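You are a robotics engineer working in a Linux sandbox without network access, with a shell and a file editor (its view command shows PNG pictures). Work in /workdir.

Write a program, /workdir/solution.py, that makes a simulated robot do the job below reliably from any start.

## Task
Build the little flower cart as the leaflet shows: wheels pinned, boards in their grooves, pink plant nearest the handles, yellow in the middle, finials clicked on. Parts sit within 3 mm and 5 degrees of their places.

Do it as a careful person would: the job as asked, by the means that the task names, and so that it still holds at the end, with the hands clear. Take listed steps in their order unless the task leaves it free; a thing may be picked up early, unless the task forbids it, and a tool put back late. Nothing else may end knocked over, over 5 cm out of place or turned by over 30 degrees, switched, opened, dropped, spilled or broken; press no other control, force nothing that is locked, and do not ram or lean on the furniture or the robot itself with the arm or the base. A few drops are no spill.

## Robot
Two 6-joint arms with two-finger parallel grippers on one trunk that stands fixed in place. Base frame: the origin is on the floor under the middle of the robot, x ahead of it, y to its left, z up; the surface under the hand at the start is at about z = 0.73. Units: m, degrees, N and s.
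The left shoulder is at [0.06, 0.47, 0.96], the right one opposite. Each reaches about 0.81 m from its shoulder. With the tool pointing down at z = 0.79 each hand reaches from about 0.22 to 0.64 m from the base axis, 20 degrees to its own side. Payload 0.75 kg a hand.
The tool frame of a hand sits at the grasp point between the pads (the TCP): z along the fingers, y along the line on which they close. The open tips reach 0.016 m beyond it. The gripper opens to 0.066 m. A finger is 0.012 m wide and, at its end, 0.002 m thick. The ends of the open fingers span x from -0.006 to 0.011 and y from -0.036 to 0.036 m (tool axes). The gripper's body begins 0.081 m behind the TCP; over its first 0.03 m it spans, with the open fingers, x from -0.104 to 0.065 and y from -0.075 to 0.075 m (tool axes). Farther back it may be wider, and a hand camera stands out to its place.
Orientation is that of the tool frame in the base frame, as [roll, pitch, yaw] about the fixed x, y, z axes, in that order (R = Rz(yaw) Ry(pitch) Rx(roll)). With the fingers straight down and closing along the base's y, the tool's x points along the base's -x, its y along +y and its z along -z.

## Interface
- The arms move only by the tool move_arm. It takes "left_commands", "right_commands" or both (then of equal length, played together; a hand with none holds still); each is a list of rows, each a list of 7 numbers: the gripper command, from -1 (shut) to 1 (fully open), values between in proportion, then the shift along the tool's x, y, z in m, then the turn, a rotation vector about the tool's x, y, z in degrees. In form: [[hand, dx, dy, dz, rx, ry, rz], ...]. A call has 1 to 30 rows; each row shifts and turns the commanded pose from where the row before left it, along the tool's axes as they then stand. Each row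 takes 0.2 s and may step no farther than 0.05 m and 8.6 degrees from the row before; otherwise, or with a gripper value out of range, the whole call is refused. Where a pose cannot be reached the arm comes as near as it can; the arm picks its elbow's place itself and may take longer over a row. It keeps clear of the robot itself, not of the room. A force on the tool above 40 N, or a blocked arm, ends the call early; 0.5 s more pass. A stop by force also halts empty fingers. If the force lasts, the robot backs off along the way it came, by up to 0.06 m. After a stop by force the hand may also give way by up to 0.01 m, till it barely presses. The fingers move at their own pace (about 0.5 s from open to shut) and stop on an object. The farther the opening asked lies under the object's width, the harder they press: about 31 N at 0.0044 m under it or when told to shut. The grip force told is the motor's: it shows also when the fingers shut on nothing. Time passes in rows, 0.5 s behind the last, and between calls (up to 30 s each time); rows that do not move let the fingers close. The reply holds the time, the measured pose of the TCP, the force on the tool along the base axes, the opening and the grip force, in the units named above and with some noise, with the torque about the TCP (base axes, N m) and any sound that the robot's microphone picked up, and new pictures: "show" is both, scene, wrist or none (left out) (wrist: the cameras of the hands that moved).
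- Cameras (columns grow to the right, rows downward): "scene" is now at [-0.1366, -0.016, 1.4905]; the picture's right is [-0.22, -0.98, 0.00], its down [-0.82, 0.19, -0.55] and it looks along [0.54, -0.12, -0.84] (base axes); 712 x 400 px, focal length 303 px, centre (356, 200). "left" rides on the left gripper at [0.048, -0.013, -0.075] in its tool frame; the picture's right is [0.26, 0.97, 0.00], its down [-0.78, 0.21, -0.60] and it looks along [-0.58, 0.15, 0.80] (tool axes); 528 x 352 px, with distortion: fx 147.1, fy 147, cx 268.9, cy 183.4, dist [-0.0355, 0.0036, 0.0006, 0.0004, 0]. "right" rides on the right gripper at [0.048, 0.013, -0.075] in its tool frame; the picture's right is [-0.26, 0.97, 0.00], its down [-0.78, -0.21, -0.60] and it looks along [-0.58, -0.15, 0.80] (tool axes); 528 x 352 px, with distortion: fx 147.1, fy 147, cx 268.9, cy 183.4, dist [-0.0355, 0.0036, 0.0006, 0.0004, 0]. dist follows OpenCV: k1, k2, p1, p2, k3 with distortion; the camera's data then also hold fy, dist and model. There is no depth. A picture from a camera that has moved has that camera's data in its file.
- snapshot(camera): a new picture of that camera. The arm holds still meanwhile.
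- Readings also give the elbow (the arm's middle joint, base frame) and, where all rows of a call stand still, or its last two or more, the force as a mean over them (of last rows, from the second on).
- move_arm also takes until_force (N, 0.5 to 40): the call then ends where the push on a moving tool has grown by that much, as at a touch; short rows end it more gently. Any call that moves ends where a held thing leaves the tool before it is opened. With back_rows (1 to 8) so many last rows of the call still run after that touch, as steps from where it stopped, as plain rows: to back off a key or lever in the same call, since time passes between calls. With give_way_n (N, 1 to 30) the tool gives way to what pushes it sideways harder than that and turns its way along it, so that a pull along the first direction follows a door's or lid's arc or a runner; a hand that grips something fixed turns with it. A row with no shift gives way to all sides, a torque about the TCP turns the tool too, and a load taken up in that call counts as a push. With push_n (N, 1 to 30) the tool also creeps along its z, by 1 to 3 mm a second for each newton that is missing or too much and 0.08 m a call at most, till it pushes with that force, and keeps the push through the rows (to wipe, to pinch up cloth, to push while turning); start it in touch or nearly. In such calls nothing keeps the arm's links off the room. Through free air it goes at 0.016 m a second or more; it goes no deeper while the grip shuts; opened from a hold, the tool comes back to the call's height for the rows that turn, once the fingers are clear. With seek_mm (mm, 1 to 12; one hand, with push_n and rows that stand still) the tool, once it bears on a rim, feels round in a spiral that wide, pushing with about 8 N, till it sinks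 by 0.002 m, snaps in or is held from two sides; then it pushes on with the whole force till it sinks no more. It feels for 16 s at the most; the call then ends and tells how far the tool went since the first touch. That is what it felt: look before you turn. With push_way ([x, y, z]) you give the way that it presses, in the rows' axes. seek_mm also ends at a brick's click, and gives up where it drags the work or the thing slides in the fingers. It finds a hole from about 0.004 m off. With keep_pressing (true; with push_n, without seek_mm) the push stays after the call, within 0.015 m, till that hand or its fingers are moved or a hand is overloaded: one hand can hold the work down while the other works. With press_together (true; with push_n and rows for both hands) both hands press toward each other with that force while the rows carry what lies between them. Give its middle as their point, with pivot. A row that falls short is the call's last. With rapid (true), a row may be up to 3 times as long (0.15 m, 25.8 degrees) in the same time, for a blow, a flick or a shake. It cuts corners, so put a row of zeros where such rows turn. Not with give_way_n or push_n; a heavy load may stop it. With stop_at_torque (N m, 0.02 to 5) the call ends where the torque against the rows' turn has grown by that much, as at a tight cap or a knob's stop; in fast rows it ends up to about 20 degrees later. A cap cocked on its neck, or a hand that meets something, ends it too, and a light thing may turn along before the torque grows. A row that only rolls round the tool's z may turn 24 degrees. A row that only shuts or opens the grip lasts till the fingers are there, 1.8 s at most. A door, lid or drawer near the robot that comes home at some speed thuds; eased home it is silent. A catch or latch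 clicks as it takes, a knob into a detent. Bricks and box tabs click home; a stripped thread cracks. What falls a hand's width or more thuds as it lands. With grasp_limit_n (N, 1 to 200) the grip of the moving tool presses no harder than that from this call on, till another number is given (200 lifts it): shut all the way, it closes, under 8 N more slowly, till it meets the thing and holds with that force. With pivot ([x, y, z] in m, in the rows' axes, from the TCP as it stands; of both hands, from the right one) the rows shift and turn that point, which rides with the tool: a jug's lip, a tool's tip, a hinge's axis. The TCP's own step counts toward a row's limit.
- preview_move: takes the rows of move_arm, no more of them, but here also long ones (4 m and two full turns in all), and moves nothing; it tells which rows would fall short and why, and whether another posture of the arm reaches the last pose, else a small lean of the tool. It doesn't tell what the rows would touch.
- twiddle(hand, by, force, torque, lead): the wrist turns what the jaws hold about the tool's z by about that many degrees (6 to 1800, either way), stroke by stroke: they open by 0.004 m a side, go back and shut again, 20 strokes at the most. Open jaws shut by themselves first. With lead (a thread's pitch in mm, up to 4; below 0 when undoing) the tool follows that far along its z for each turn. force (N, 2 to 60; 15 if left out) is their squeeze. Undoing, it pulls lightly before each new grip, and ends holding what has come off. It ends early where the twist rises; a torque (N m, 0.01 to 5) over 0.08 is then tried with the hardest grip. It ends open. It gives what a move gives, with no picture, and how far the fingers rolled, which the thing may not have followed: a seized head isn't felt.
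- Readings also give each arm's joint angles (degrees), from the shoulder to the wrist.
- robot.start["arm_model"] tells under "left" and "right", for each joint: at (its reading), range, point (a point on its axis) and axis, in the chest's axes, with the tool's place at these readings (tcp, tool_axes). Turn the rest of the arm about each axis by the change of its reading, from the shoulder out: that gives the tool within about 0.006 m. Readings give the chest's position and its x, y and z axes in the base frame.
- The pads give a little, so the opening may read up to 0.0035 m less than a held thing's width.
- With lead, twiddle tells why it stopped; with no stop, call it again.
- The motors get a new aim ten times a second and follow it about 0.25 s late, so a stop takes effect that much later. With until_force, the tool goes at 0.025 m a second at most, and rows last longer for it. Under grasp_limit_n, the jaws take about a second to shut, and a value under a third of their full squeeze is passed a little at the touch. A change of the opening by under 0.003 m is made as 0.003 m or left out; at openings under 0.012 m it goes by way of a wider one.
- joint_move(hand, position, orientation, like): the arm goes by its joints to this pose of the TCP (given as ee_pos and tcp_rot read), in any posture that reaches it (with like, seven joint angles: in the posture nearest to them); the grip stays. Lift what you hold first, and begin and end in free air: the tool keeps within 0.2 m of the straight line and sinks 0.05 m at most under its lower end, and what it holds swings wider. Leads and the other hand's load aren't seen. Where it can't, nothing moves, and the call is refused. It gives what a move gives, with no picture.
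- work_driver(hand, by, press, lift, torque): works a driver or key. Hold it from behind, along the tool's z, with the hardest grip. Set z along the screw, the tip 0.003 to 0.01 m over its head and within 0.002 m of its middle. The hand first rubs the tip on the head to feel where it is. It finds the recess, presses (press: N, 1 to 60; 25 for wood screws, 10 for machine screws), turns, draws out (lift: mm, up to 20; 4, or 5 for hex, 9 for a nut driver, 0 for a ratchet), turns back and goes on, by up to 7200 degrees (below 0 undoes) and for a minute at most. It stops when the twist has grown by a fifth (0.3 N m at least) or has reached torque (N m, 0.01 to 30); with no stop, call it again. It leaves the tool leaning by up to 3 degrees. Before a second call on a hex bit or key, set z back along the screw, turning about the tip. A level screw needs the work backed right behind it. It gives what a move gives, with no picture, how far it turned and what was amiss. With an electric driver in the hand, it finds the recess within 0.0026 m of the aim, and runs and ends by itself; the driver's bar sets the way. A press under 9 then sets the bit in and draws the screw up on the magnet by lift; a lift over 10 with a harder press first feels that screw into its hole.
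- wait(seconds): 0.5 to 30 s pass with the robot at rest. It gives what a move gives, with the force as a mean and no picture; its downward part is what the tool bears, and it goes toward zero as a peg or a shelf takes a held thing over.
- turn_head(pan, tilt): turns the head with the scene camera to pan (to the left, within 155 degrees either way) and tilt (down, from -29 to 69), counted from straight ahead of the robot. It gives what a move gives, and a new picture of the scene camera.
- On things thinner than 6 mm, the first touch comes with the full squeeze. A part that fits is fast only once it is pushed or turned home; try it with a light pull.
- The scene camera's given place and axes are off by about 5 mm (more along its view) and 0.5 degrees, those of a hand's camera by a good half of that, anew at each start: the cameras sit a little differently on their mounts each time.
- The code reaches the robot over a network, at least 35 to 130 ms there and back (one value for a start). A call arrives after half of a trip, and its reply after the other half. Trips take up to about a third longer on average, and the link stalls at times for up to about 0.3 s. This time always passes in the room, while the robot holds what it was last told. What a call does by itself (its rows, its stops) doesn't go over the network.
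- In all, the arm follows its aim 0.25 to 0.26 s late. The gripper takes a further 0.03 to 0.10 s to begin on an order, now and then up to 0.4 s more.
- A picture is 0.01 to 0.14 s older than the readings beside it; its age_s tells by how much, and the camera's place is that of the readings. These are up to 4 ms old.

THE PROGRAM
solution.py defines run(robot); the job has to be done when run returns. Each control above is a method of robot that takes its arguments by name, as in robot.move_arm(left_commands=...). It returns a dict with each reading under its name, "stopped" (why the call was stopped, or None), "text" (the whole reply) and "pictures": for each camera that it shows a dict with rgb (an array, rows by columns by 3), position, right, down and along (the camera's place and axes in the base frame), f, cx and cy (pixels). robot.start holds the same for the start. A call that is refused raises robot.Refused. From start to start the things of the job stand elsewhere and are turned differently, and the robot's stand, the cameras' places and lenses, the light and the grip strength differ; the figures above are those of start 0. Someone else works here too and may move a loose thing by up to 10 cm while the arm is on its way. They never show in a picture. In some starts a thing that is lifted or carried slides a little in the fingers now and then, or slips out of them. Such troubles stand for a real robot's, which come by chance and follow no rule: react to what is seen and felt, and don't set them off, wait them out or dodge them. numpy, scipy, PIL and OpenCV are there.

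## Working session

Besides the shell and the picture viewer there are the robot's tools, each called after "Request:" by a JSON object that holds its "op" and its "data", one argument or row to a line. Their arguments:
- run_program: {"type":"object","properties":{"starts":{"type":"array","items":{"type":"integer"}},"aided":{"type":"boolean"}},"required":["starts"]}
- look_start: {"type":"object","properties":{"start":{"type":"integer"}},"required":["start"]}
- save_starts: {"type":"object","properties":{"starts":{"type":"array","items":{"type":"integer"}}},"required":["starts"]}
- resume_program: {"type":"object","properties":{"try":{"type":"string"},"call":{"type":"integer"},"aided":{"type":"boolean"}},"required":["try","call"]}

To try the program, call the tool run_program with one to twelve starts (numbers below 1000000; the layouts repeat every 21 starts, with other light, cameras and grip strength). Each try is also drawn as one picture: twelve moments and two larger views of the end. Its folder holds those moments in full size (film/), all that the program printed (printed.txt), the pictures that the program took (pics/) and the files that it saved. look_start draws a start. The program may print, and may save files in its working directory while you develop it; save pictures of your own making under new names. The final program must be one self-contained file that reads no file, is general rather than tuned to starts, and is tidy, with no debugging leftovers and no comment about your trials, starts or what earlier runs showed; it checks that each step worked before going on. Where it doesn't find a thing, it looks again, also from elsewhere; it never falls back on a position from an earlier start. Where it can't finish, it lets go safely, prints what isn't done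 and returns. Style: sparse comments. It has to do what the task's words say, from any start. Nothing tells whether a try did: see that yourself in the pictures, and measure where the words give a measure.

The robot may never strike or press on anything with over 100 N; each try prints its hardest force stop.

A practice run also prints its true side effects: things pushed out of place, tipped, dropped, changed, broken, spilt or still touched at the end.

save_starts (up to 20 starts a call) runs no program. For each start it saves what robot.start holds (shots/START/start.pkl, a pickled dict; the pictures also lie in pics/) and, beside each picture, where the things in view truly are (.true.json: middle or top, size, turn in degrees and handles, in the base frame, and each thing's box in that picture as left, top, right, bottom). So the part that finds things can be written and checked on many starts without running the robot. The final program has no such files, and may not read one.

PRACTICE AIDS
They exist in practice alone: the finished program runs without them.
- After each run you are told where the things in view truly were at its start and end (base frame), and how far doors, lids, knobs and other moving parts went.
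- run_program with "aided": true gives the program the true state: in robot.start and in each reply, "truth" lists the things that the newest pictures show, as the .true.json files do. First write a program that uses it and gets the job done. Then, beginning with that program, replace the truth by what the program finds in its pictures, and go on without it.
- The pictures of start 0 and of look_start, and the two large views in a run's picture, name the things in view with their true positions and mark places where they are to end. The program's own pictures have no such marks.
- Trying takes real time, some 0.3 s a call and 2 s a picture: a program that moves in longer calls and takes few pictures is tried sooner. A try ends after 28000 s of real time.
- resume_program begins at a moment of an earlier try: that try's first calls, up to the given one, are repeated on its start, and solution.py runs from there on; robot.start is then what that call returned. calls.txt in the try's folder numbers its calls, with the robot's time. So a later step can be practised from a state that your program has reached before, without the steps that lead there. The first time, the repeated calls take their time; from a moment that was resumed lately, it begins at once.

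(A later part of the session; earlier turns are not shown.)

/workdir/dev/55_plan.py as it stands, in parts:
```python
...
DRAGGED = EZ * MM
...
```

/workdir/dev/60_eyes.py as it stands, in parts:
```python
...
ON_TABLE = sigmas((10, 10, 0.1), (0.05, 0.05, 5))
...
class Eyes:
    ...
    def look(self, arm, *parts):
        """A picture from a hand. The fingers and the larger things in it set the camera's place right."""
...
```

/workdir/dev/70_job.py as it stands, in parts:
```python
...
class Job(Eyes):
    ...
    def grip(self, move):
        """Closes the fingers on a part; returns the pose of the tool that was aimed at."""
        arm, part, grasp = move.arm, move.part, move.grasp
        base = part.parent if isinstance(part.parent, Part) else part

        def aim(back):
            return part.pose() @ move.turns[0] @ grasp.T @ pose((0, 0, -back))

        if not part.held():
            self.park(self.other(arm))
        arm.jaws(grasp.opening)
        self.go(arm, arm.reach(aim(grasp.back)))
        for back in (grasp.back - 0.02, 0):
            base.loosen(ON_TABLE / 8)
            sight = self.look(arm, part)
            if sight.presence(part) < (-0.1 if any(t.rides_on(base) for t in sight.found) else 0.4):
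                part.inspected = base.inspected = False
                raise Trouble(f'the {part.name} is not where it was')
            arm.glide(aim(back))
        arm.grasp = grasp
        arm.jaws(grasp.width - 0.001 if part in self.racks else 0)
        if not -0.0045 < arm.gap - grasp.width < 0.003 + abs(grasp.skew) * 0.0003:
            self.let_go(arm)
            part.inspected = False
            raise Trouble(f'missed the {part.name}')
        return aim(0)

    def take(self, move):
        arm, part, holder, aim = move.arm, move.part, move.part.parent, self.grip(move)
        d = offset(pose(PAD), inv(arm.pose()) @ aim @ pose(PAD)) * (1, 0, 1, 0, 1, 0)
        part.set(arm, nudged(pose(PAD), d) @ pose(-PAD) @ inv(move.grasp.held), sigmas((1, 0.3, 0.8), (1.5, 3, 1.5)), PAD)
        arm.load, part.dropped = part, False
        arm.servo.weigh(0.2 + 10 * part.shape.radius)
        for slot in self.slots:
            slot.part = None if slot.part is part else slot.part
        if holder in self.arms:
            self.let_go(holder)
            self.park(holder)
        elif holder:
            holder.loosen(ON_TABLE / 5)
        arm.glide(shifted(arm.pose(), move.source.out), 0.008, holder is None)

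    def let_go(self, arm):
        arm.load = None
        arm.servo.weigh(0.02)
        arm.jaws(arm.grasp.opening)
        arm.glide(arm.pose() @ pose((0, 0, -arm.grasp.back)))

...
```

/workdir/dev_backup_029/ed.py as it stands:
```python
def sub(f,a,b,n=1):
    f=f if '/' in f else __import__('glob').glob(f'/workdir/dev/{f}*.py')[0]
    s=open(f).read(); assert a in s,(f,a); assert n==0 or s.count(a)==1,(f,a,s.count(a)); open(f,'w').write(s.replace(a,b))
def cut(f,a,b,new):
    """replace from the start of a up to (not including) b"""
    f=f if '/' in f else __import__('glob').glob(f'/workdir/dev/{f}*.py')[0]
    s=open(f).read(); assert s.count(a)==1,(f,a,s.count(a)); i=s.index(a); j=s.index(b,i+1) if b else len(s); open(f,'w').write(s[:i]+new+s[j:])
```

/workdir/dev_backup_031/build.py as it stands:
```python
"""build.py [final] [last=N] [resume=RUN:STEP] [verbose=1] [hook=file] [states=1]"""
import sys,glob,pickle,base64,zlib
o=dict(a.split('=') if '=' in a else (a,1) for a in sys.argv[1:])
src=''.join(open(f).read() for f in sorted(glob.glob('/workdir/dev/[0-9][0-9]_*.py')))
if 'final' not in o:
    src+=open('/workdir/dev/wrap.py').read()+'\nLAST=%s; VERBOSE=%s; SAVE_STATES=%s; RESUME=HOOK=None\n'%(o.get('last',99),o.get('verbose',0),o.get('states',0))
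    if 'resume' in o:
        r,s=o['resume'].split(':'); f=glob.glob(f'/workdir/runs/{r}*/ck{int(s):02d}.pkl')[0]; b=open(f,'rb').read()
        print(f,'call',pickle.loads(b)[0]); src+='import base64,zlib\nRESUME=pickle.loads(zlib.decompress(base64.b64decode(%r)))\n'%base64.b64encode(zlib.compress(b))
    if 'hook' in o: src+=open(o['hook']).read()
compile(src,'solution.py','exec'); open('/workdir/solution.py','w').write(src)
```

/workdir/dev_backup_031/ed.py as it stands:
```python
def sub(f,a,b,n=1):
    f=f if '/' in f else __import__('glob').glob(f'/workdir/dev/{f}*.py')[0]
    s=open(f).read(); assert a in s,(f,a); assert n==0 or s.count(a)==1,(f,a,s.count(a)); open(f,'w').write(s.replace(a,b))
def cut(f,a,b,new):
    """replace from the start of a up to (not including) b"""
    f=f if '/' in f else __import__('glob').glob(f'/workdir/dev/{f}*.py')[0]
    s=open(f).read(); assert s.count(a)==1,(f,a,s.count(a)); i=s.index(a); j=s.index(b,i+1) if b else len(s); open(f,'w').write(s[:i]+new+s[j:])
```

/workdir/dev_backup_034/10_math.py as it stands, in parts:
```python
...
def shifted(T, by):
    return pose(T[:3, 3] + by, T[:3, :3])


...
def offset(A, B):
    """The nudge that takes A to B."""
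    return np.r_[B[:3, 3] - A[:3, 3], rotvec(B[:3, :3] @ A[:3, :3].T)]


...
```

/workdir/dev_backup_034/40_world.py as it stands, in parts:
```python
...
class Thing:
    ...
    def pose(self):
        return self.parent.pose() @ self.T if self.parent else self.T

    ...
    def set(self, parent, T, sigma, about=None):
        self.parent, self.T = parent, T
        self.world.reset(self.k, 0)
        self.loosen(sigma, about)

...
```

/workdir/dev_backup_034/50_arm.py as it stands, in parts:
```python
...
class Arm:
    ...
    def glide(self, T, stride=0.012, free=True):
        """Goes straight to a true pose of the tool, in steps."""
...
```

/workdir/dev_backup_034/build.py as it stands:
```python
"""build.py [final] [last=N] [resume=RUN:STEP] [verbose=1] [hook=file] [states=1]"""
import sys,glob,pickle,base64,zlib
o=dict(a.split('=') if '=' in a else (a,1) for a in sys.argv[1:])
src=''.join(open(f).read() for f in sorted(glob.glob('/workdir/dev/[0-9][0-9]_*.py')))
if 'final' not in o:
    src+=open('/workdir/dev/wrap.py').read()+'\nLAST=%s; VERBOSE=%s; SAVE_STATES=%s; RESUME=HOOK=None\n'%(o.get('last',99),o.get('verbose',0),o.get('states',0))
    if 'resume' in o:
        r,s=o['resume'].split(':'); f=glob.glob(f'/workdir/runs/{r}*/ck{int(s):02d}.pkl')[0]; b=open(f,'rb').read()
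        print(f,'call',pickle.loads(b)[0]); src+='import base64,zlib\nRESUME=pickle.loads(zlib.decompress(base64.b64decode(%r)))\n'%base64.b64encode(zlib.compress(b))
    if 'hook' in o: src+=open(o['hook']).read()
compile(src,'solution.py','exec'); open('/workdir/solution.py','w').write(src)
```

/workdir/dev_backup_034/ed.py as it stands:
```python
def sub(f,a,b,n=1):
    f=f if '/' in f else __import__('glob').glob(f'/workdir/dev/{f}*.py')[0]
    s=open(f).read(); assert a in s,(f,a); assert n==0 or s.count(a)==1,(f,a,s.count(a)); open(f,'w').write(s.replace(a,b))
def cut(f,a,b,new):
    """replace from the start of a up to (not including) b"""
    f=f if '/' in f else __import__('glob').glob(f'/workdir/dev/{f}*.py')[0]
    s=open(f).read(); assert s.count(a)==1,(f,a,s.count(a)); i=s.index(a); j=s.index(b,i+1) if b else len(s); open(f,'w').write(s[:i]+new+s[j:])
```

```bash
cd /workdir && python - <<'E'
import sys; sys.path.insert(0,'dev')
from ed import *
sub('70', """        self.grip(move)
        self.tugged = self.tugged + by * (part in self.racks)
        move.arm.glide(shifted(move.arm.pose(), by + DRAGGED), 0.008, False)
        part.set(None, shifted(part.T, by), ON_TABLE / 2)
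        self.let_go(move.arm)
        self.look(move.arm, part)
""", """        self.grip(move)
        before = part.T
        move.arm.glide(shifted(move.arm.pose(), by + DRAGGED), 0.008, False)
        part.set(None, shifted(before, by), ON_TABLE / 2)
        self.let_go(move.arm)
        self.look(move.arm, part)
        if part in self.racks:
            self.tugged = self.tugged + offset(before, part.T)[:3]
""")
sub('70', "grasp.width - 0.001 if part in self.racks", "grasp.width - 0.002 if part in self.racks")
E
python dev/build.py hook=dev/h_drop.py && python -c "import solution"
```

```text
(no output)
```

Request:
{"op": "run_program", "data": {
  "starts": [0,3,5,8,11,14],
  "aided": true
}}

```text
start 0: the program ran to its end; ended at 6212 s after 5488 calls; force stops 2, the hardest at 49 N; side effects: cart side is still touched; picture: runs/036_start0/film.png
truly, at the start (base frame, m): cart chassis middle [0.443, 0.021, 0.777], turned 89.0 degrees; side board middle [0.423, 0.309, 0.755], turned -87.0 degrees; side board middle [0.473, 0.312, 0.755], turned -87.0 degrees; tail board middle [0.522, 0.315, 0.755], turned -87.0 degrees; cart wheel middle [0.552, -0.227, 0.782], turned -88.0 degrees; canopy pole middle [0.557, -0.336, 0.813], turned -88.0 degrees; cart wheel middle [0.612, -0.224, 0.782], turned -88.0 degrees; canopy pole middle [0.617, -0.334, 0.813], turned -88.0 degrees; striped canopy middle [0.625, 0.213, 0.754], turned -93.0 degrees; pink potted plant middle [0.468, -0.198, 0.766], turned -85.0 degrees; yellow potted plant middle [0.321, -0.331, 0.766], turned -66.0 degrees; purple potted plant middle [0.361, -0.244, 0.766], turned 62.0 degrees; ball finial middle [0.597, 0.479, 0.739], turned -61.0 degrees; ball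 finial middle [0.607, 0.045, 0.739], turned 159.0 degrees; board rack middle [0.473, 0.312, 0.739], turned -87.0 degrees; wheel rack middle [0.584, -0.27, 0.743], turned -88.0 degrees
truly, at the end (base frame, m): cart chassis middle [0.349, 0.017, 0.777], turned -92.0 degrees; side board middle [0.352, 0.239, 0.75], turned 48.0 degrees; side board middle [0.307, -0.002, 0.805], turned -92.0 degrees; tail board middle [0.352, 0.086, 0.805], turned -2.0 degrees; cart wheel middle [0.399, -0.232, 0.763], turned -79.0 degrees; linch pin middle [0.574, -0.296, 0.763], turned -104.0 degrees; canopy pole middle [0.557, -0.335, 0.813], turned -89.0 degrees; cart wheel middle [0.41, -0.046, 0.768], turned -92.0 degrees; linch pin middle [0.266, -0.04, 0.774], turned -17.0 degrees; canopy pole middle [0.321, -0.557, 0.735], turned -93.0 degrees; striped canopy middle [0.625, 0.213, 0.754], turned -93.0 degrees; pink potted plant middle [0.351, 0.05, 0.822], turned -75.0 degrees; yellow potted plant middle [0.321, -0.331, 0.766], turned -66.0 degrees; purple potted plant middle [0.361, -0.244, 0.766], turned 62.0 degrees; ball finial middle [0.597, 0.479, 0.739], turned -61.0 degrees; ball finial middle [0.607, 0.045, 0.739], turned 159.0 degrees
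1 missed the wheel
1 missed the wheel
1 the wheel is not where it was
1 the wheel is not where it was
1 the wheel is not where it was
1 the wheel is not where it was
SKIP 1 fitting a wheel the wheel is not where it was
6 the side board is not where it was
6 the side board does not go in
6 the side board does not go in
6 the side board does not go in
6 the side board does not go in
6 the side board does not go in
SKIP 6 fitting a side board the side board does not go in
10 the pole is not to be seen
SKIP 10 fitting a pole the pole is not to be seen
11 the pole is not to be seen
11 the pole is not to be seen
SKIP 11 fitting a pole the pole is not to be seen
The flower cart is built.

start 3: the program ran to its end; ended at 2776 s after 1867 calls; force stops 1, the hardest at 40 N; side effects: none; picture: runs/036_start3/film.png
truly, at the start (base frame, m): cart chassis middle [0.363, 0.062, 0.777], turned 80.0 degrees; side board middle [0.346, 0.33, 0.755], turned -82.0 degrees; side board middle [0.395, 0.337, 0.755], turned -82.0 degrees; tail board middle [0.445, 0.344, 0.755], turned -82.0 degrees; cart wheel middle [0.621, -0.067, 0.782], turned -91.0 degrees; linch pin middle [0.563, -0.173, 0.736], turned -98.0 degrees; canopy pole middle [0.618, -0.177, 0.813], turned -91.0 degrees; cart wheel middle [0.681, -0.068, 0.782], turned -91.0 degrees; linch pin middle [0.515, -0.28, 0.736], turned -179.0 degrees; canopy pole middle [0.678, -0.178, 0.813], turned -91.0 degrees; striped canopy middle [0.591, 0.26, 0.754], turned -104.0 degrees; pink potted plant middle [0.474, -0.136, 0.766], turned 13.0 degrees; yellow potted plant middle [0.386, -0.362, 0.766], turned -170.0 degrees; purple potted plant middle [0.443, -0.217, 0.766], turned -78.0 degrees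; ball finial middle [0.506, 0.491, 0.739], turned 143.0 degrees; ball finial middle [0.523, -0.013, 0.739], turned 106.0 degrees
truly, at the end (base frame, m): cart chassis middle [0.354, 0.018, 0.777], turned -90.0 degrees; side board middle [0.396, -0.003, 0.805], turned -90.0 degrees; side board middle [0.312, -0.003, 0.805], turned -90.0 degrees; tail board middle [0.354, 0.087, 0.805], turned 0.0 degrees; cart wheel middle [0.268, -0.217, 0.741], turned 179.0 degrees; linch pin middle [0.273, -0.044, 0.774], turned -138.0 degrees; canopy pole middle [0.354, 0.106, 0.863], turned -63.0 degrees; cart wheel middle [0.69, -0.066, 0.782], turned -95.0 degrees; linch pin middle [0.313, -0.132, 0.736], turned 179.0 degrees; canopy pole middle [0.36, -0.559, 0.742], turned -99.0 degrees; striped canopy middle [0.591, 0.26, 0.754], turned -104.0 degrees; pink potted plant middle [0.355, 0.05, 0.822], turned 103.0 degrees; yellow potted plant middle [0.386, -0.363, 0.766], turned -168.0 degrees; purple potted plant middle [0.443, -0.217, 0.766], turned -78.0 degrees; ball finial middle [0.506, 0.491, 0.739], turned 143.0 degrees; ball finial middle [0.521, -0.014, 0.739], turned 163.0 degrees
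0 missed the wheel
0 missed the wheel
0 right arm: stopped in row 14 (right hand): the held thing left the tool; the commanded pose is now the measured one
0 missed the wheel
0 the wheel is not where it was
0 missed the wheel
SKIP 0 fitting a wheel missed the wheel
1 right arm: stopped (right hand): the held thing left the tool; the commanded pose is now the measured one
1 right arm: stopped in row 1 (right hand): the force on the tool passed its limit at 40 N (the readings are from after the stop); the commanded pose is now the measured one
1 right arm: stopped (right hand): the held thing left the tool; the commanded pose is now the measured one
1 right arm: stopped (right hand): the held thing left the tool; the commanded pose is now the measured one
1 missed the wheel
1 right arm: stopped (right hand): the held thing left the tool; the commanded pose is now the measured one
SKIP 1 fitting a wheel right arm: stopped (right hand): the held thing left the tool; the commanded pose is now the measured one
11 the pole is not where it was
11 the pole is not where it was
11 the pole is not where it was
11 the pole is not where it was
11 the pole is not where it was
11 the pole is not where it was
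SKIP 11 fitting a pole the pole is not where it was
The flower cart is built.

start 5: the program ran to its end; ended at 2405 s after 1550 calls; force stops 0; side effects: none; picture: runs/036_start5/film.png
truly, at the start (base frame, m): cart chassis middle [0.515, 0.126, 0.777], turned -90.0 degrees; side board middle [0.357, 0.44, 0.755], turned -118.0 degrees; side board middle [0.401, 0.416, 0.755], turned -118.0 degrees; tail board middle [0.445, 0.393, 0.755], turned -118.0 degrees; cart wheel middle [0.6, -0.107, 0.782], turned -98.0 degrees; linch pin middle [0.422, -0.125, 0.736], turned -10.0 degrees; canopy pole middle [0.584, -0.216, 0.813], turned -98.0 degrees; cart wheel middle [0.659, -0.115, 0.782], turned -98.0 degrees; canopy pole middle [0.644, -0.224, 0.813], turned -98.0 degrees; striped canopy middle [0.67, 0.285, 0.754], turned -90.0 degrees; pink potted plant middle [0.317, 0.018, 0.766], turned -172.0 degrees; yellow potted plant middle [0.342, -0.186, 0.766], turned 174.0 degrees; purple potted plant middle [0.339, 0.132, 0.766], turned 156.0 degrees; ball finial middle [0.763, 0.444, 0.739], turned 165.0 degrees; drip pan middle [0.45, -0.745, 0.736], turned -90.0 degrees; candelabra foot middle [0.505, -0.615, 0.789], turned -90.0 degrees
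truly, at the end (base frame, m): cart chassis middle [0.346, 0.02, 0.777], turned -90.0 degrees; side board middle [0.304, 0.0, 0.805], turned 90.0 degrees; side board middle [0.389, 0.0, 0.805], turned 90.0 degrees; tail board middle [0.346, 0.089, 0.805], turned -180.0 degrees; cart wheel middle [0.409, -0.04, 0.768], turned -90.0 degrees; canopy pole middle [0.346, 0.109, 0.863], turned -44.0 degrees; cart wheel middle [0.603, -0.172, 0.782], turned -115.0 degrees; canopy pole middle [0.198, 0.147, 0.735], turned -178.0 degrees; striped canopy middle [0.67, 0.285, 0.754], turned -90.0 degrees; pink potted plant middle [0.347, 0.007, 0.813], turned 159.0 degrees; yellow potted plant middle [0.342, -0.186, 0.766], turned 174.0 degrees; purple potted plant middle [0.316, -0.28, 0.766], turned 75.0 degrees; ball finial middle [0.544, 0.399, 0.739], turned -176.0 degrees; board rack middle [0.402, 0.416, 0.739], turned -118.0 degrees; flower dish middle [0.475, -0.45, 0.738], turned -90.0 degrees; candelabra foot middle [0.505, -0.615, 0.789], turned -90.0 degrees
1 missed the wheel
1 the wheel is not where it was
1 the wheel is not where it was
1 the wheel is not where it was
1 the wheel is not where it was
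1 the wheel is not where it was
SKIP 1 fitting a wheel the wheel is not where it was
4 left arm: stopped in row 8 (left hand): the held thing left the tool; the commanded pose is now the measured one
7 the pink plant slipped out
7 left arm: stopped in row 5 (left hand): the held thing left the tool; the commanded pose is now the measured one
7 no hand can get at the pink plant
7 no hand can get at the pink plant
7 no hand can get at the pink plant
7 no hand can get at the pink plant
SKIP 7 fitting a pink plant no hand can get at the pink plant
11 no hand can get at the pole
11 no hand can get at the pole
11 no hand can get at the pole
11 no hand can get at the pole
11 no hand can get at the pole
11 no hand can get at the pole
11 no hand can get at the pole
SKIP 11 fitting a pole no hand can get at the pole
The flower cart is built.

start 8: the program ran to its end; ended at 2367 s after 1619 calls; force stops 0; side effects: none; picture: runs/036_start8/film.png
truly, at the start (base frame, m): cart chassis middle [0.453, 0.061, 0.777], turned 34.0 degrees; side board middle [0.51, 0.381, 0.755], turned -94.0 degrees; side board middle [0.56, 0.378, 0.755], turned -94.0 degrees; tail board middle [0.61, 0.375, 0.755], turned -94.0 degrees; cart wheel middle [0.585, -0.164, 0.782], turned -85.0 degrees; canopy pole middle [0.595, -0.273, 0.813], turned -85.0 degrees; cart wheel middle [0.645, -0.158, 0.782], turned -85.0 degrees; canopy pole middle [0.655, -0.268, 0.813], turned -85.0 degrees; striped canopy middle [0.712, 0.172, 0.754], turned -90.0 degrees; pink potted plant middle [0.51, -0.242, 0.766], turned 177.0 degrees; yellow potted plant middle [0.516, -0.36, 0.766], turned -127.0 degrees; purple potted plant middle [0.404, -0.315, 0.766], turned -61.0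 degrees; ball finial middle [0.367, 0.395, 0.739], turned 101.0 degrees; ball finial middle [0.403, 0.351, 0.739], turned 92.0 degrees; drip pan middle [0.5, -0.795, 0.736], turned -90.0 degrees; candelabra foot middle [0.555, -0.665, 0.789], turned -90.0 degrees
truly, at the end (base frame, m): cart chassis middle [0.352, 0.025, 0.777], turned -90.0 degrees; side board middle [0.394, 0.004, 0.805], turned -90.0 degrees; side board middle [0.31, 0.003, 0.805], turned -90.0 degrees; tail board middle [0.351, 0.094, 0.805], turned 1.0 degrees; cart wheel middle [0.63, -0.159, 0.75], turned -68.0 degrees; linch pin middle [0.272, -0.037, 0.774], turned -60.0 degrees; canopy pole middle [0.352, 0.113, 0.863], turned -85.0 degrees; cart wheel middle [0.414, -0.036, 0.769], turned -90.0 degrees; canopy pole middle [0.634, -0.372, 0.735], turned 34.0 degrees; striped canopy middle [0.712, 0.172, 0.754], turned -90.0 degrees; pink potted plant middle [0.352, 0.057, 0.822], turned -160.0 degrees; yellow potted plant middle [0.516, -0.36, 0.766], turned -127.0 degrees; purple potted plant middle [0.404, -0.315, 0.766], turned -61.0 degrees; ball finial middle [0.367, 0.395, 0.739], turned 101.0 degrees; ball finial middle [0.403, 0.351, 0.739], turned 92.0 degrees; flower dish middle [0.525, -0.5, 0.738], turned -90.0 degrees
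1 missed the wheel
1 right arm: stopped (right hand): the held thing left the tool; the commanded pose is now the measured one
1 missed the wheel
1 missed the wheel
1 missed the wheel
1 right arm: stopped (right hand): the held thing left the tool; the commanded pose is now the measured one
1 missed the wheel
SKIP 1 fitting a wheel missed the wheel
6 the side board is not where it was
11 the pole is not where it was
11 the pole is not where it was
11 the pole is not where it was
11 the pole is not where it was
11 the pole is not where it was
11 the pole is not where it was
SKIP 11 fitting a pole the pole is not where it was
The flower cart is built.

start 11: the program ran to its end; ended at 2395 s after 1522 calls; force stops 0; side effects: none; picture: runs/036_start11/film.png
truly, at the start (base frame, m): cart chassis middle [0.509, 0.03, 0.777], turned -89.0 degrees; side board middle [0.471, 0.286, 0.755], turned -82.0 degrees; side board middle [0.52, 0.293, 0.755], turned -82.0 degrees; tail board middle [0.57, 0.3, 0.755], turned -82.0 degrees; cart wheel middle [0.558, -0.206, 0.782], turned -87.0 degrees; linch pin middle [0.478, -0.161, 0.736], turned -179.0 degrees; canopy pole middle [0.565, -0.315, 0.813], turned -87.0 degrees; cart wheel middle [0.618, -0.202, 0.782], turned -87.0 degrees; linch pin middle [0.622, -0.262, 0.756], turned -87.0 degrees; canopy pole middle [0.625, -0.312, 0.813], turned -87.0 degrees; striped canopy middle [0.67, 0.185, 0.754], turned -90.0 degrees; pink potted plant middle [0.361, 0.029, 0.766], turned -98.0 degrees; yellow potted plant middle [0.381, -0.165, 0.766], turned 118.0 degrees; purple potted plant middle [0.421, -0.374, 0.766], turned -39.0 degrees; ball finial middle [0.343, 0.25, 0.739], turned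 -165.0 degrees; board rack middle [0.52, 0.293, 0.739], turned -82.0 degrees
truly, at the end (base frame, m): cart chassis middle [0.352, 0.021, 0.777], turned -92.0 degrees; side board middle [0.31, 0.001, 0.805], turned -92.0 degrees; side board middle [0.394, -0.001, 0.805], turned 88.0 degrees; tail board middle [0.354, 0.09, 0.805], turned -2.0 degrees; cart wheel middle [0.411, -0.041, 0.768], turned 88.0 degrees; canopy pole middle [0.355, 0.11, 0.863], turned -73.0 degrees; cart wheel middle [0.288, -0.038, 0.768], turned -92.0 degrees; linch pin middle [0.631, -0.261, 0.756], turned -91.0 degrees; canopy pole middle [0.545, -0.003, 0.735], turned -90.0 degrees; striped canopy middle [0.67, 0.185, 0.754], turned -90.0 degrees; pink potted plant middle [0.298, -0.543, 0.753], turned 159.0 degrees; yellow potted plant middle [0.421, -0.24, 0.766], turned 112.0 degrees; purple potted plant middle [0.421, -0.374, 0.766], turned -39.0 degrees; ball finial middle [0.343, 0.25, 0.739], turned -165.0 degrees; flower dish middle [0.475, -0.55, 0.738], turned -90.0 degrees; leaflet middle [0.423, 0.791, 0.863], turned 180.0 degrees
7 the pink plant slipped out
7 the pink plant is not to be seen
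SKIP 7 fitting a pink plant the pink plant is not to be seen
11 no hand can get at the pole
11 no hand can get at the pole
11 no hand can get at the pole
11 no hand can get at the pole
11 no hand can get at the pole
11 no hand can get at the pole
SKIP 11 fitting a pole no hand can get at the pole
The flower cart is built.

start 14: the program ran to its end; ended at 2278 s after 1698 calls; force stops 0; side effects: none; picture: runs/036_start14/film.png
truly, at the start (base frame, m): cart chassis middle [0.515, 0.026, 0.777], turned -90.0 degrees; side board middle [0.442, 0.334, 0.755], turned -108.0 degrees; side board middle [0.49, 0.319, 0.755], turned -108.0 degrees; tail board middle [0.537, 0.304, 0.755], turned -108.0 degrees; cart wheel middle [0.53, -0.217, 0.782], turned -94.0 degrees; linch pin middle [0.388, -0.18, 0.736], turned -177.0 degrees; canopy pole middle [0.522, -0.327, 0.813], turned -94.0 degrees; cart wheel middle [0.589, -0.221, 0.782], turned -94.0 degrees; canopy pole middle [0.582, -0.33, 0.813], turned -94.0 degrees; striped canopy middle [0.67, 0.185, 0.754], turned -90.0 degrees; pink potted plant middle [0.324, 0.011, 0.766], turned -64.0 degrees; yellow potted plant middle [0.387, -0.434, 0.766], turned 176.0 degrees; purple potted plant middle [0.336, -0.115, 0.766], turned -62.0 degrees; ball finial middle [0.639, 0.515, 0.739], turned -143.0 degrees; ball finial middle [0.321, 0.089, 0.739], turned 133.0 degrees; board rack middle [0.49, 0.319, 0.739], turned -108.0 degrees
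truly, at the end (base frame, m): cart chassis middle [0.355, 0.024, 0.777], turned -89.0 degrees; side board middle [0.398, 0.004, 0.805], turned -89.0 degrees; side board middle [0.313, 0.002, 0.805], turned -89.0 degrees; tail board middle [0.353, 0.093, 0.805], turned 1.0 degrees; cart wheel middle [0.418, -0.036, 0.768], turned -89.0 degrees; linch pin middle [0.276, -0.038, 0.774], turned -70.0 degrees; canopy pole middle [0.494, -0.259, 0.807], turned -84.0 degrees; cart wheel middle [0.295, -0.038, 0.768], turned 91.0 degrees; canopy pole middle [0.353, 0.112, 0.863], turned -36.0 degrees; striped canopy middle [0.67, 0.185, 0.754], turned -90.0 degrees; pink potted plant middle [0.354, 0.057, 0.822], turned -82.0 degrees; yellow potted plant middle [0.387, -0.434, 0.766], turned 176.0 degrees; purple potted plant middle [0.423, -0.278, 0.766], turned -73.0 degrees; ball finial middle [0.323, 0.246, 0.739], turned 73.0 degrees; flower dish middle [0.475, -0.55, 0.738], turned -90.0 degrees; leaflet middle [0.423, 0.791, 0.863], turned 180.0 degrees
11 missed the pole
11 missed the pole
11 missed the pole
11 missed the pole
11 missed the pole
11 missed the pole
SKIP 11 fitting a pole missed the pole
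The flower cart is built.
```

```bash
cd /workdir && cat dev/lg.sh; for s in 0 3 5 8; do echo "== $s"; grep -E "DROP|SKIP|RECOVER|TAKE|STEP|TRUTH cart wheel|find wheel|RELEASED|gap" runs/036_start$s/log.txt | awk '/STEP 2 /{f=1} /STEP 4 /{f=0} f' | cut -c1-170 | head -48; done
```

```text
#!/bin/bash
# lg.sh RUN from to
awk -v a=$2 -v b=$3 '{ if (match($0,/^ *[#@][0-9]+/)) { n=substr($0,RSTART,RLENGTH); gsub(/[ #@]/,"",n); n+=0 } if (n>=a && n<=b) print }' $(ls -d /workdir/runs/$1 /workdir/runs/$1* 2>/dev/null | head -1)/log.txt | cut -c1-${4:-200}
== 0
#142 219s STEP 2 cpu 22
#143 219s TAKE wheel right cost 0.2 g0 skew 0 [555.5 -223.1 781.9 | 89.8 -0.0 -86.9] tilt 0 10
#156 235s gap 7.3
#165 242s DROP wheel [546.4,-197.,814.3]
#168 246s gap 0.0
#168 246s RECOVER test drop
#175 261s TRUTH cart wheel [543.,-200.,794.] -88.0
#175 261s find wheel [595.7 -209.4 743.1 | 14.0 0.0 98.0]
#181 274s TRUTH cart wheel [570.,-197.,768.] -68.0
#181 274s find wheel [574.5 -193.2 768.4 | -0.4 -0.2 0.0]
#181 274s TAKE wheel right cost 0.6 g1 skew 8 [615.9 -220.0 782.0 | 90.5 0.0 -87.0] tilt 9 10
#193 292s gap 7.3
#255 369s RELEASED wheel [[0.2,0.2,0.1],[0.1,0.2,0.1]] [40.1 62.4 38.8 | 90.3 -80.0 -0.4]
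#255 369s STEP 3 cpu 35
#256 369s TAKE wheel right cost 6.1 g11 skew 0 [575.2 -192.7 768.2 | -0.4 0.0 3.4] tilt 42 49
#268 384s gap 0.0
#274 389s RECOVER missed the wheel
#287 416s TAKE wheel right cost 6.0 g11 skew 0 [585.4 -183.5 768.0 | -0.3 0.2 2.8] tilt 42 49
#300 434s gap 0.0
#306 439s RECOVER missed the wheel
#313 452s TRUTH cart wheel [589.,-158.,750.] -23.0
#313 452s find wheel [575.8 -150.6 767.1 | 92.5 0.0 109.5]
#319 467s find wheel False
#325 481s find wheel [592.1 -157.2 744.9 | 16.7 -1.6 -169.1]
#325 481s TAKE wheel right cost 5.5 g13 skew 0 [592.1 -157.2 744.9 | 16.7 -1.6 -169.1] tilt 39 35
#331 495s RECOVER the wheel is not where it was
#344 523s find wheel False
#348 531s find wheel False
#352 546s find wheel [576.0 -150.6 767.1 | 92.7 0.0 109.0]
#357 559s find wheel False
#361 566s find wheel False
#374 596s find wheel [576.0 -150.5 767.0 | 92.9 0.0 108.8]
#379 610s find wheel False
#383 618s find wheel False
#387 626s find wheel False
#392 639s find wheel False
#397 652s find wheel False
#403 667s find wheel [594.0 -155.1 746.0 | 16.6 -1.4 -176.8]
#403 667s TAKE wheel right cost 5.4 g13 skew 0 [594.0 -155.1 746.0 | 16.6 -1.4 -176.8] tilt 38 35
#420 692s gap 20.6
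#427 702s DROP wheel [449.4,-199.2,901.6]
#430 705s gap 0.0
#430 705s RECOVER test drop
#436 716s TRUTH cart wheel [399.,-232.,763.] -79.0
#436 716s find wheel False
#437 716s find wheel False
#438 716s find wheel False
#451 752s find wheel False
== 3
#197 310s STEP 2 cpu 30
#198 310s TAKE wheel right cost 5.5 g13 skew 0 [618.3 -61.9 781.9 | 90.6 0.0 -91.2] tilt 37 35
#212 331s gap 20.9
#223 348s DROP wheel [436.3,-280.6,926.]
#226 352s gap 0.0
#226 352s RECOVER test drop
#232 363s TRUTH cart wheel [503.,-371.,741.] -147.0
#232 363s find wheel [497.2 -366.2 743.1 | 14.0 0.0 48.0]
#237 374s find wheel [501.2 -368.3 741.0 | -0.0 0.0 3.6]
#237 374s TAKE wheel right cost 6.2 g11 skew 0 [501.2 -368.3 741.0 | -0.0 0.0 3.6] tilt 42 48
#250 392s gap 10.8
#256 397s RECOVER missed the wheel
#263 412s TRUTH cart wheel [526.,-384.,741.] 98.0
#263 412s find wheel [518.5 -377.1 743.1 | 14.0 0.0 41.0]
#268 422s TRUTH cart wheel [610.,-330.,741.] 104.0
#268 422s find wheel False
#273 434s find wheel False
#277 444s find wheel [602.8 -323.1 743.1 | 14.0 0.0 15.0]
#282 459s TAKE wheel right cost 5.6 g11 skew 0 [606.5 -326.8 743.1 | 14.0 0.0 14.3] tilt 28 48
#297 480s gap 0.0
#304 486s RECOVER missed the wheel
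#311 501s TRUTH cart wheel [623.,-358.,741.] 160.0
#311 501s find wheel [615.7 -352.9 743.1 | 14.0 0.0 71.0]
#317 516s TAKE wheel right cost 5.5 g11 skew 0 [619.9 -355.5 743.1 | 14.0 0.0 67.8] tilt 28 48
#330 534s gap 19.0
#355 562s TAKE wheel right cost 0.1 g0 skew 0 [261.9 -343.9 766.9 | 179.9 90.0 149.8] tilt 0 10
#369 580s gap 7.2
#375 595s RECOVER right arm: stopped in row 14 (right hand): the held thing left the tool; the commanded pose is now the measured one
#383 611s TRUTH cart wheel [432.,-90.,741.] 80.0
#383 611s find wheel [430.2 -85.5 743.1 | 14.0 -0.0 93.7]
#389 626s find wheel [427.9 -86.3 741.0 | -0.0 0.0 -0.0]
#389 626s TAKE wheel right cost 6.1 g11 skew 0 [427.9 -86.3 741.0 | -0.0 0.0 -0.0] tilt 42 48
#401 646s gap 0.0
#407 651s RECOVER missed the wheel
#414 666s find wheel [423.5 -70.4 743.1 | 14.0 0.0 102.0]
#420 681s find wheel [420.2 -75.5 741.0 | -0.0 0.0 -0.2]
#420 681s TAKE wheel right cost 6.5 g11 skew 0 [420.2 -75.5 741.0 | -0.0 0.0 -0.2] tilt 42 48
#435 707s gap 20.9
#458 739s TRUTH cart wheel [306.,-359.,741.] -124.0
#458 739s TAKE wheel right cost 0.1 g0 skew 0 [259.9 -339.8 766.9 | 30.0 90.0 0.0] tilt 0 10
#463 749s RECOVER the wheel is not where it was
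#469 761s find wheel [301.0 -355.9 741.0 | 0.0 0.0 -0.0]
#474 770s TAKE wheel right cost 6.7 g11 skew 0 [301.2 -356.3 741.0 | -0.0 0.0 -1.3] tilt 42 48
#486 787s gap 0.0
#492 792s SKIP 0 fitting a wheel
#496 803s RECOVER missed the wheel
#499 806s TRUTH cart wheel [296.,-322.,741.] -46.0
#499 806s find wheel [291.4 -319.2 741.0 | 0.0 0.0 0.0]
== 5
#226 337s STEP 2 cpu 26
#227 337s TAKE wheel right cost 1.8 g3 skew 14 [603.8 -104.5 781.9 | 89.9 0.0 -98.0] tilt 17 10
#244 370s gap 8.0
#251 378s DROP wheel [533.4,-67.9,812.2]
#254 380s gap 0.0
#254 380s RECOVER test drop
#261 396s TRUTH cart wheel [530.,-70.,767.] -95.0
#261 396s find wheel [555.1 -69.7 743.5 | 10.1 0.3 98.1]
#267 412s find wheel [532.1 -67.6 766.9 | 90.0 0.0 85.5]
#267 412s TAKE wheel right cost 0.4 g0 skew 0 [532.1 -67.6 766.9 | 90.0 0.0 85.5] tilt 20 10
#280 429s gap 7.0
#324 463s RELEASED wheel [[0.1,-0.3,1.],[0.1,-0.3,1.]] [40.1 61.9 39.0 | 90.5 -80.0 -0.7]
#324 463s STEP 3 cpu 35
#325 463s TAKE wheel right cost 6.0 g13 skew 0 [671.7 -114.8 781.8 | 90.6 0.0 -100.9] tilt 37 36
#337 479s gap 0.0
#343 484s RECOVER missed the wheel
#350 500s TRUTH cart wheel [692.,-119.,782.] -105.0
#350 500s find wheel rack [648.8 -149.9 730.0 | -0.0 -0.0 -108.2]
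#361 530s TAKE wheel rack right cost 3.5 g23 skew -14 [649.1 -150.0 730.0 | -0.0 -0.0 -107.8] tilt 20 20
#396 573s TAKE wheel right cost 0.5 g1 skew 8 [606.1 -167.6 781.2 | 89.9 -0.5 -109.1] tilt 12 0
#411 592s gap 7.0
#421 600s DROP wheel [606.6,-168.3,831.3]
#424 603s gap 0.0
#424 603s RECOVER test drop
#431 618s TRUTH cart wheel [596.,-168.,787.] -122.0
#431 618s find wheel [635.9 -172.4 741.6 | 0.5 0.4 -0.0]
#437 633s TRUTH cart wheel [609.,-169.,782.] -111.0
#437 633s find wheel [609.6 -157.6 768.8 | 90.2 -0.4 68.0]
#437 633s TAKE wheel right cost 0.5 g1 skew 8 [609.6 -157.6 768.8 | 90.2 -0.4 68.0] tilt 13 0
#443 642s RECOVER the wheel is not where it was
#456 672s TAKE wheel right cost 0.5 g1 skew 8 [610.3 -161.4 768.5 | 90.2 -0.1 67.3] tilt 13 0
#461 678s RECOVER the wheel is not where it was
#474 707s TAKE wheel right cost 0.5 g1 skew 8 [610.0 -161.5 768.5 | 90.2 0.0 67.2] tilt 13 0
#479 714s RECOVER the wheel is not where it was
#492 743s TAKE wheel right cost 0.5 g1 skew 8 [610.2 -161.8 768.6 | 90.3 0.0 67.2] tilt 13 0
#497 749s RECOVER the wheel is not where it was
#510 778s find wheel [607.3 -166.5 765.5 | 90.3 -0.6 70.5]
#510 778s TAKE wheel right cost 0.5 g1 skew 8 [607.3 -166.5 765.5 | 90.3 -0.6 70.5] tilt 13 0
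#515 786s SKIP 1 fitting a wheel
#519 798s RECOVER the wheel is not where it was
== 8
#142 227s STEP 2 cpu 21
#143 227s TAKE wheel right cost 0.6 g1 skew 8 [583.9 -164.5 781.9 | 90.2 0.0 -84.9] tilt 8 10
#159 245s gap 7.7
#168 252s DROP wheel [575.1,-144.,814.7]
#171 256s gap 0.0
#171 256s RECOVER test drop
#178 272s TRUTH cart wheel [529.,-145.,741.] -94.0
#178 272s find wheel [526.7 -144.3 743.1 | 14.0 0.0 -4.0]
#179 272s find wheel [526.7 -144.3 743.1 | 14.0 0.0 -4.0]
#184 289s TAKE wheel right cost 4.1 g3 skew 14 [648.0 -158.6 781.8 | 90.7 -0.0 -86.3] tilt 25 10
#197 304s gap 8.0
#259 382s RELEASED wheel [[0.6,-0.2,0.2],[0.7,-0.2,0.1]] [40.0 61.9 38.7 | 91.4 -80.0 -1.5]
#259 382s STEP 3 cpu 31
#260 382s TAKE wheel right cost 6.1 g11 skew 0 [527.6 -145.5 740.8 | 0.0 -0.2 5.8] tilt 42 49
#273 398s gap 0.0
#279 404s RECOVER missed the wheel
#289 421s find wheel [540.6 -144.1 741.0 | 0.0 0.0 0.0]
#295 436s TAKE wheel right cost 6.1 g11 skew 0 [538.8 -143.4 741.1 | 0.6 0.9 -1.2] tilt 41 49
#308 452s gap 19.9
#310 454s RECOVER right arm: stopped (right hand): the held thing left the tool; the commanded pose is now the measured one
#318 471s TRUTH cart wheel [548.,-140.,741.] -91.0
#318 471s find wheel [547.5 -141.5 740.6 | -1.3 0.6 0.0]
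#324 487s TAKE wheel right cost 6.0 g11 skew 0 [545.5 -141.0 741.6 | 0.3 1.1 0.3] tilt 41 49
#337 501s gap 0.0
#343 506s RECOVER missed the wheel
#353 525s TRUTH cart wheel [565.,-148.,741.] -56.0
#353 525s find wheel rack [644.7 -204.3 730.0 | -0.0 -0.0 -98.5]
#353 525s find wheel [560.6 -148.7 743.1 | 14.0 0.0 48.0]
#359 542s TAKE wheel right cost 5.8 g11 skew 0 [563.7 -149.7 741.8 | 6.5 0.4 47.9] tilt 36 49
#372 557s gap 0.0
#378 562s RECOVER missed the wheel
#385 578s find wheel rack [657.0 -208.6 730.0 | -0.0 -0.0 -104.1]
#385 578s find wheel [574.2 -148.4 743.1 | 14.0 0.0 87.0]
#391 592s find wheel [576.5 -148.9 741.0 | 0.4 0.3 1.1]
#391 592s TAKE wheel right cost 6.0 g11 skew 0 [576.5 -148.9 741.0 | 0.4 0.3 1.1] tilt 42 49
#405 614s gap 0.0
#411 619s RECOVER missed the wheel
#418 635s find wheel [584.1 -149.4 742.6 | 11.0 1.9 132.3]
#424 650s find wheel rack [662.3 -210.2 730.0 | 0.0 -0.0 -105.9]
#424 650s TAKE wheel right cost 6.0 g11 skew 0 [589.1 -148.6 740.5 | 0.9 0.0 129.1] tilt 41 49
#438 671s gap 20.3
#440 673s RECOVER right arm: stopped (right hand): the held thing left the tool; the commanded pose is now the measured one
#448 690s TRUTH cart wheel [601.,-147.,741.] -24.0
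#448 690s find wheel [600.1 -148.4 741.0 | 0.8 -1.5 -0.0]
#454 705s find wheel rack [671.4 -210.9 730.0 | 0.0 -0.0 -110.4]
#454 705s TAKE wheel right cost 6.0 g11 skew 0 [599.8 -147.9 741.2 | -0.1 0.0 -0.1] tilt 42 49
#468 725s gap 0.0
#474 730s SKIP 1 fitting a wheel
```

```bash
cd /workdir && cat dev/30_shapes.py; cat dev/ov.py
```

```text
# ---------------------------------------------------------------- the kit and the robot as solids

def chassis():
    """Origin on the table under the deck's middle; the handles point along -x."""
    seats = [Cone(WOOD, (x, 0, 56), (x, 0, 64), 18.1) for x in (-53, 0, 53)]
    pin_holes = [Cone(DARK, (40, y, 30), (40, y, 48), 2.5, edges=False) for y in (-80.8, 80.8)]
    solids = [box(WHITE, (-119, 119), (-50, 50), (48, 56)), box(WOOD, (-81, 81), (-32, 32), (56, 64), cuts=seats),
              box(WHITE, (87, 93), (-38.5, 38.5), (56, 94)), box(WHITE, (31, 49), (-49.8, 49.8), (30, 48)),
              Cone(WOOD, (40, -89, 39), (40, 89, 39), 6, cuts=pin_holes)]
    marks, a = [], np.arange(12) * np.pi / 6
    for s in (-1, 1):
        solids += [box(WHITE, (s * 100, s * 118), (-11, 11), (56, 80), cuts=[
                       Cone(DARK, (s * 109, 0, 56), (s * 109, 0, 78.7), 5.4),
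                       Cone(WHITE, (s * 109, 0, 78.7), (s * 109, 0, 80), 5.4, 6.7, edges=False)]),
                   Cone(WOOD, (-119, s * 38, 52), (-160, s * 38, 58.5), 4),
                   box(WHITE, (-106, -94), (s * 30, s * 42), (0, 48)),
                   box(WHITE, (34, 46), (s * 28, s * 34), (0, 30), edges=False),
                   Cone(WOOD, (40, s * 89, 39), (40, s * 92, 39), 6, 3.8)]
        marks.append(np.c_[40 + 2.5 * np.cos(a), s * 80.8 + 2.5 * np.sin(a), 39 + np.sqrt(36 - (2.5 * np.cos(a)) ** 2)])
        for t in (-1, 1):
            solids.append(box(WHITE, (s * 82, s * 98), (t * 34, t * 50), (56, 90), cuts=[
                box(DARK, (s * 82, s * 86.6), (t * 38.6, t * 45.4), (56, 90)),
                box(DARK, (s * 86.6, s * 93.4), (t * 34, t * 38.6), (56, 90))]))
    return Shape(solids, marks)


def wheel():
    bore = [Cone(DARK, (0, 0, -11), (0, 0, 11), 6.4, edges=False)]
    bore += [Cone(DARK, (0, 0, s * 9.6), (0, 0, s * 11), 6.4, 7.8, edges=False) for s in (-1, 1)]
    rim = Cone(RED, (0, 0, -4), (0, 0, 4), 36.6, cuts=[Cone(RED, (0, 0, -4), (0, 0, 4), 29)])
    return Shape([rim] + lathe(RED, [(-11, 10), (0, 12.6), (11, 10)], cuts=bore))


def board(half):
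    return Shape([box(SAGE, (-half, half), (-3, 3), (-19, 19)),
                  box(WHITE, (7.5 - half, half - 7.5), (-3.1, 3.1), (-2.3, 2.3))])


def plant(colour):
    soil = [Cone(DARK, (0, 0, 40), (0, 0, 43.5), 20.5)]
    return Shape([*lathe(CLAY, [(0, 16.3), (32, 21.2)]), Cone(CLAY, (0, 0, 32), (0, 0, 43.5), 23, cuts=soil),
                  *lathe(DARK, [(40, 12), (55, 17)], edges=False),
                  *lathe(colour, [(55, 20.5), (63, 18.5), (71, 7)], edges=False)])


def canopy():
    solids = [box(WHITE, (-121, 121), (-9, 9), (33, 49),
                  cuts=[Cone(DARK, (x, 0, 33), (x, 0, 49), 3.6) for x in (-109, 109)])]
    for s, k in itertools.product((-1, 1), range(11)):
        colour, xs = (GREEN, WHITE)[k % 2], (22 * k - 121, 22 * k - 99)
        slope = pose((0, 0, 41.3 * MM), rz(90 - 90 * s) @ rx(-25.5))
        solids += [box(colour, xs, (9, 61), (-2, 0), T=slope), box(colour, xs, (s * 53, s * 55), (0, 15), edges=False)]
    return Shape(solids)


def finger(s):
    """In the tool's axes, with the jaws shut."""
    sections = [(16, -1.65, 8.45, -0.1, 1.74), (-36, -20.7, 18.6, 5.24, 24.8), (-44, -23, 26, 6, 25.5),
                (-58, -25, 28, 7, 27), (-81, -23, 22, 8, 27)]
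    sections = [(z, x0, x1, s * y0, s * y1) for z, x0, x1, y0, y1 in sections]
    return Shape([Block(BLACK, a, b, edges=a[0] > 0) for a, b in zip(sections, sections[1:])])


CHASSIS, WHEEL, CANOPY = chassis(), wheel(), canopy()
SIDE_BOARD, TAIL_BOARD = board(86), board(38)
PLANTS = {'pink': plant(PINK), 'yellow': plant(YELLOW), 'purple': plant(PURPLE)}
PIN = Shape([Cone(BRASS, (0, 0, -18.5), (0, 0, -15), 0.6, 2, edges=False), *lathe(BRASS, [(-15, 2), (0, 2), (0, 5.7), (14.8, 5.7), (16.5, 4.1)])])
POLE = Shape(lathe(WOOD, [(0, 5), (130, 5), (130, 3.2), (150.5, 3.2), (154, 1.6)]))
FINIAL = Shape([Ball(RED, (0, 0, 3), 9.2), Cone(RED, (0, 0, -12), (0, 0, -2), 6.8)])
BOARD_RACK = Shape([box(WOOD, (-97.5, 97.5), (-65, 65), (0, 18), cuts=[
    box(DARK, (-half, half), (y - 3.5, y + 3.5), (6, 18)) for y, half in ((-50, 87), (0, 87), (50, 39))])])
WHEEL_RACK = Shape([box(WOOD, (-90, 90), (-50, 50), (0, 27), cuts=[hole for y in (-30, 30) for hole in (
    box(DARK, (-75, -15), (y - 4.5, y + 4.5), (6, 27)), Cone(DARK, (15, y, 6), (15, y, 27), 2.8), Cone(DARK, (65, y, 6), (65, y, 27), 5.6))])])
LEAFLET = Shape([box(WHITE, (0, 3), (-210, 210), (0, 297), T=pose(R=ry(26)))])
FINGERS = finger(-1), finger(1)
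PALM_BOXES = [((-24, 28), (-75, 75), (-103, -81)), ((-104, -24), (-28, 28), (-138, -96)), ((28, 65), (-32, 32), (-110, -72))]
PALM = Shape([*(box(BLACK, *sides, edges=False) for sides in PALM_BOXES), box(BLACK, (15, 28), (-70, 70), (-81, -73), edges=False),
              Cone(BLACK, (0, 0, -103), (0, 0, -225), 42, edges=False)])
LINK = Shape([Cone(BLACK, (0, 0, -30), (0, 0, 330), 42, edges=False)])
BEYOND = Shape([box(UNKNOWN, (200, 900), (s * 520, s * 900), (730, 850)) for s in (-1, 1.25)])
PLINTH = Shape([box(BLACK, (-300, 183), (-650, 650), (0, 96), edges=False)])
"""ov.py RUN n1 n2 ... [crop=x0,y0,x1,y1] [scale=s] [raw=1] -> pics/a.png"""
import sys,glob,numpy as np
from PIL import Image, ImageDraw
o=dict(a.split('=') for a in sys.argv[2:] if '=' in a); d=glob.glob('/workdir/runs/%s*'%sys.argv[1])[0]; ims=[]
for n in [a for a in sys.argv[2:] if '=' not in a]:
    if 'raw' in o:
        f=glob.glob(d+'/pics/%03d_*.png'%int(n))[0]; im=Image.open(f).convert('RGB'); im=im.resize((im.width*2,im.height*2),Image.BICUBIC)
        if 'scene' not in f: im=im.rotate(180)
    else: im=Image.open(d+'/o%04d.jpg'%int(n))
    if 'crop' in o: im=im.crop(tuple(map(int,o['crop'].split(','))))
    s=float(o.get('scale',1)); im=im.resize((int(im.width*s),int(im.height*s)),Image.BICUBIC); ImageDraw.Draw(im).text((4,4),n,fill=(255,255,0)); ims.append(im)
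c=int(o.get('cols',2)); w,h=max(i.width for i in ims),max(i.height for i in ims); S=Image.new('RGB',(w*min(c,len(ims)),h*((len(ims)+c-1)//c)))
for k,i in enumerate(ims): S.paste(i,(k%c*w,k//c*h))
S.save('/workdir/pics/a.png')
```

```bash
cd /workdir && dev/lg.sh 036_start8 255 345 260
```

```text
  @255 left: f0.96 wheelR 0.76/27~0.7 boardR 0.94/38~1.0 canopy 0.95/118~0.9 chassi 0.76/835~0.2 pink 0.92/11~0.5 yellow 0.74/26~0.7 purple 0.76/15~0.6 wheel 0.66/9~0.4 pole 0.72/7~0.8 wheel 0.80/34~0.4 side 0.79/36~1.0 side 0.80/20~1.0 tail 0.87/8~1.1 ; (whee
#259 382s RELEASED wheel [[0.6,-0.2,0.2],[0.7,-0.2,0.1]] [40.0 61.9 38.7 | 91.4 -80.0 -1.5]
#259 382s STEP 3 cpu 31
  @260 scene: (wheel 0.60) (board 0.63) (canopy 0.65) (chassi 0.67) (pink 0.64) (yellow 0.50) (purple 0.59) (finial 0.58) (finial 0.54) (wheel 0.66)
#260 382s TAKE wheel right cost 6.1 g11 skew 0 [527.6 -145.5 740.8 | 0.0 -0.2 5.8] tilt 42 49
  @265 right: f0.92 wheelR 0.90/73~0.7 canopy 0.94/103~1.6 pink 0.87/55~0.9 yellow 0.75/39~0.9 wheel 0.55/190~0.8 pole 0.71/10~0.6 ; (wheel 0.73)
#273 398s gap 0.0
  @270 right: f0.93 wheelR 0.95/83~0.2 canopy 0.95/79~0.4 pink 0.90/65~0.2 yellow 0.76/39~0.3 wheel 0.57/198~0.3 pole 0.55/9~0.3 ; (wheel 0.65)
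#279 404s RECOVER missed the wheel
#289 421s find wheel [540.6 -144.1 741.0 | 0.0 0.0 0.0]
  @289 scene: (wheel 0.67) (board 0.63) (canopy 0.67) (chassi 0.70) (pink 0.63) (yellow 0.53) (purple 0.58) (finial 0.58) (finial 0.53) (wheel 0.18) !wheel 0.28/44~1.6 ; (wheel 0.65)
  @290 scene: (wheel 0.68) (board 0.63) (canopy 0.67) (chassi 0.70) (pink 0.63) (yellow 0.53) (purple 0.59) (finial 0.59) (finial 0.54) (wheel 0.65)
  @295 right: f0.99 wheelR 0.93/199~1.2 chassi 0.74/8~1.4 pink 0.84/57~0.8 yellow 0.91/30~0.7 wheel 0.67/210~1.5 pole 0.82/63~0.8 ; (wheel 0.45)
#295 436s TAKE wheel right cost 6.1 g11 skew 0 [538.8 -143.4 741.1 | 0.6 0.9 -1.2] tilt 41 49
  @300 right: f0.98 wheelR 0.82/90~0.3 canopy 0.94/114~0.6 pink 0.84/86~0.4 yellow 0.75/44~0.3 wheel 0.63/190~0.6 ; (wheel 0.72)
#308 452s gap 19.9
#310 454s STOP stopped (right hand): the held thing left the tool; the commanded pose is now the measured one
  @305 right: f0.95 wheelR 0.88/99~0.5 canopy 0.92/80~0.7 pink 0.89/82~0.4 yellow 0.82/29~0.6 wheel 0.61/194~0.3 ; (wheel 0.65)
#310 454s RECOVER right arm: stopped (right hand): the held thing left the tool; the commanded pose is now the measured one
#318 471s TRUTH cart wheel [548.,-140.,741.] -91.0
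#318 471s find wheel [547.5 -141.5 740.6 | -1.3 0.6 0.0]
  @318 scene: (wheel 0.62) (board 0.63) (canopy 0.67) (chassi 0.70) (pink 0.63) (yellow 0.53) (purple 0.58) (finial 0.58) (finial 0.54) wheel 0.58/38~1.0 ; (wheel 0.65)
  @319 scene: (wheel 0.63) (board 0.63) (canopy 0.67) (chassi 0.69) (pink 0.63) (yellow 0.53) (purple 0.59) (finial 0.58) (finial 0.54) (wheel 0.65)
  @324 right: f0.95 {BOLD 0.41>0.81} wheelR 0.98/189~6.1 pink 0.75/47~0.7 yellow 0.93/31~1.1 wheel 0.65/211~1.0 pole 0.82/63~4.0 ; (wheel 0.48)
#324 487s TAKE wheel right cost 6.0 g11 skew 0 [545.5 -141.0 741.6 | 0.3 1.1 0.3] tilt 41 49
  @329 right: f0.89 wheelR 0.94/75~1.3 canopy 0.65/16~1.5 pink 0.92/41~1.6 yellow 0.60/12~2.0 purple 0.88/27~1.9 wheel 0.60/190~0.7 pole 0.89/30~1.4 pole 0.77/46~1.6 ; (wheel 0.75)
#337 501s gap 0.0
  @334 right: f0.95 wheelR 0.88/77~0.5 pink 0.95/36~0.5 yellow 0.75/9~0.5 purple 0.89/21~0.5 wheel 0.55/194~0.4 pole 0.92/37~0.5 pole 0.81/46~0.5 ; (wheel 0.65)
#343 506s RECOVER missed the wheel
```

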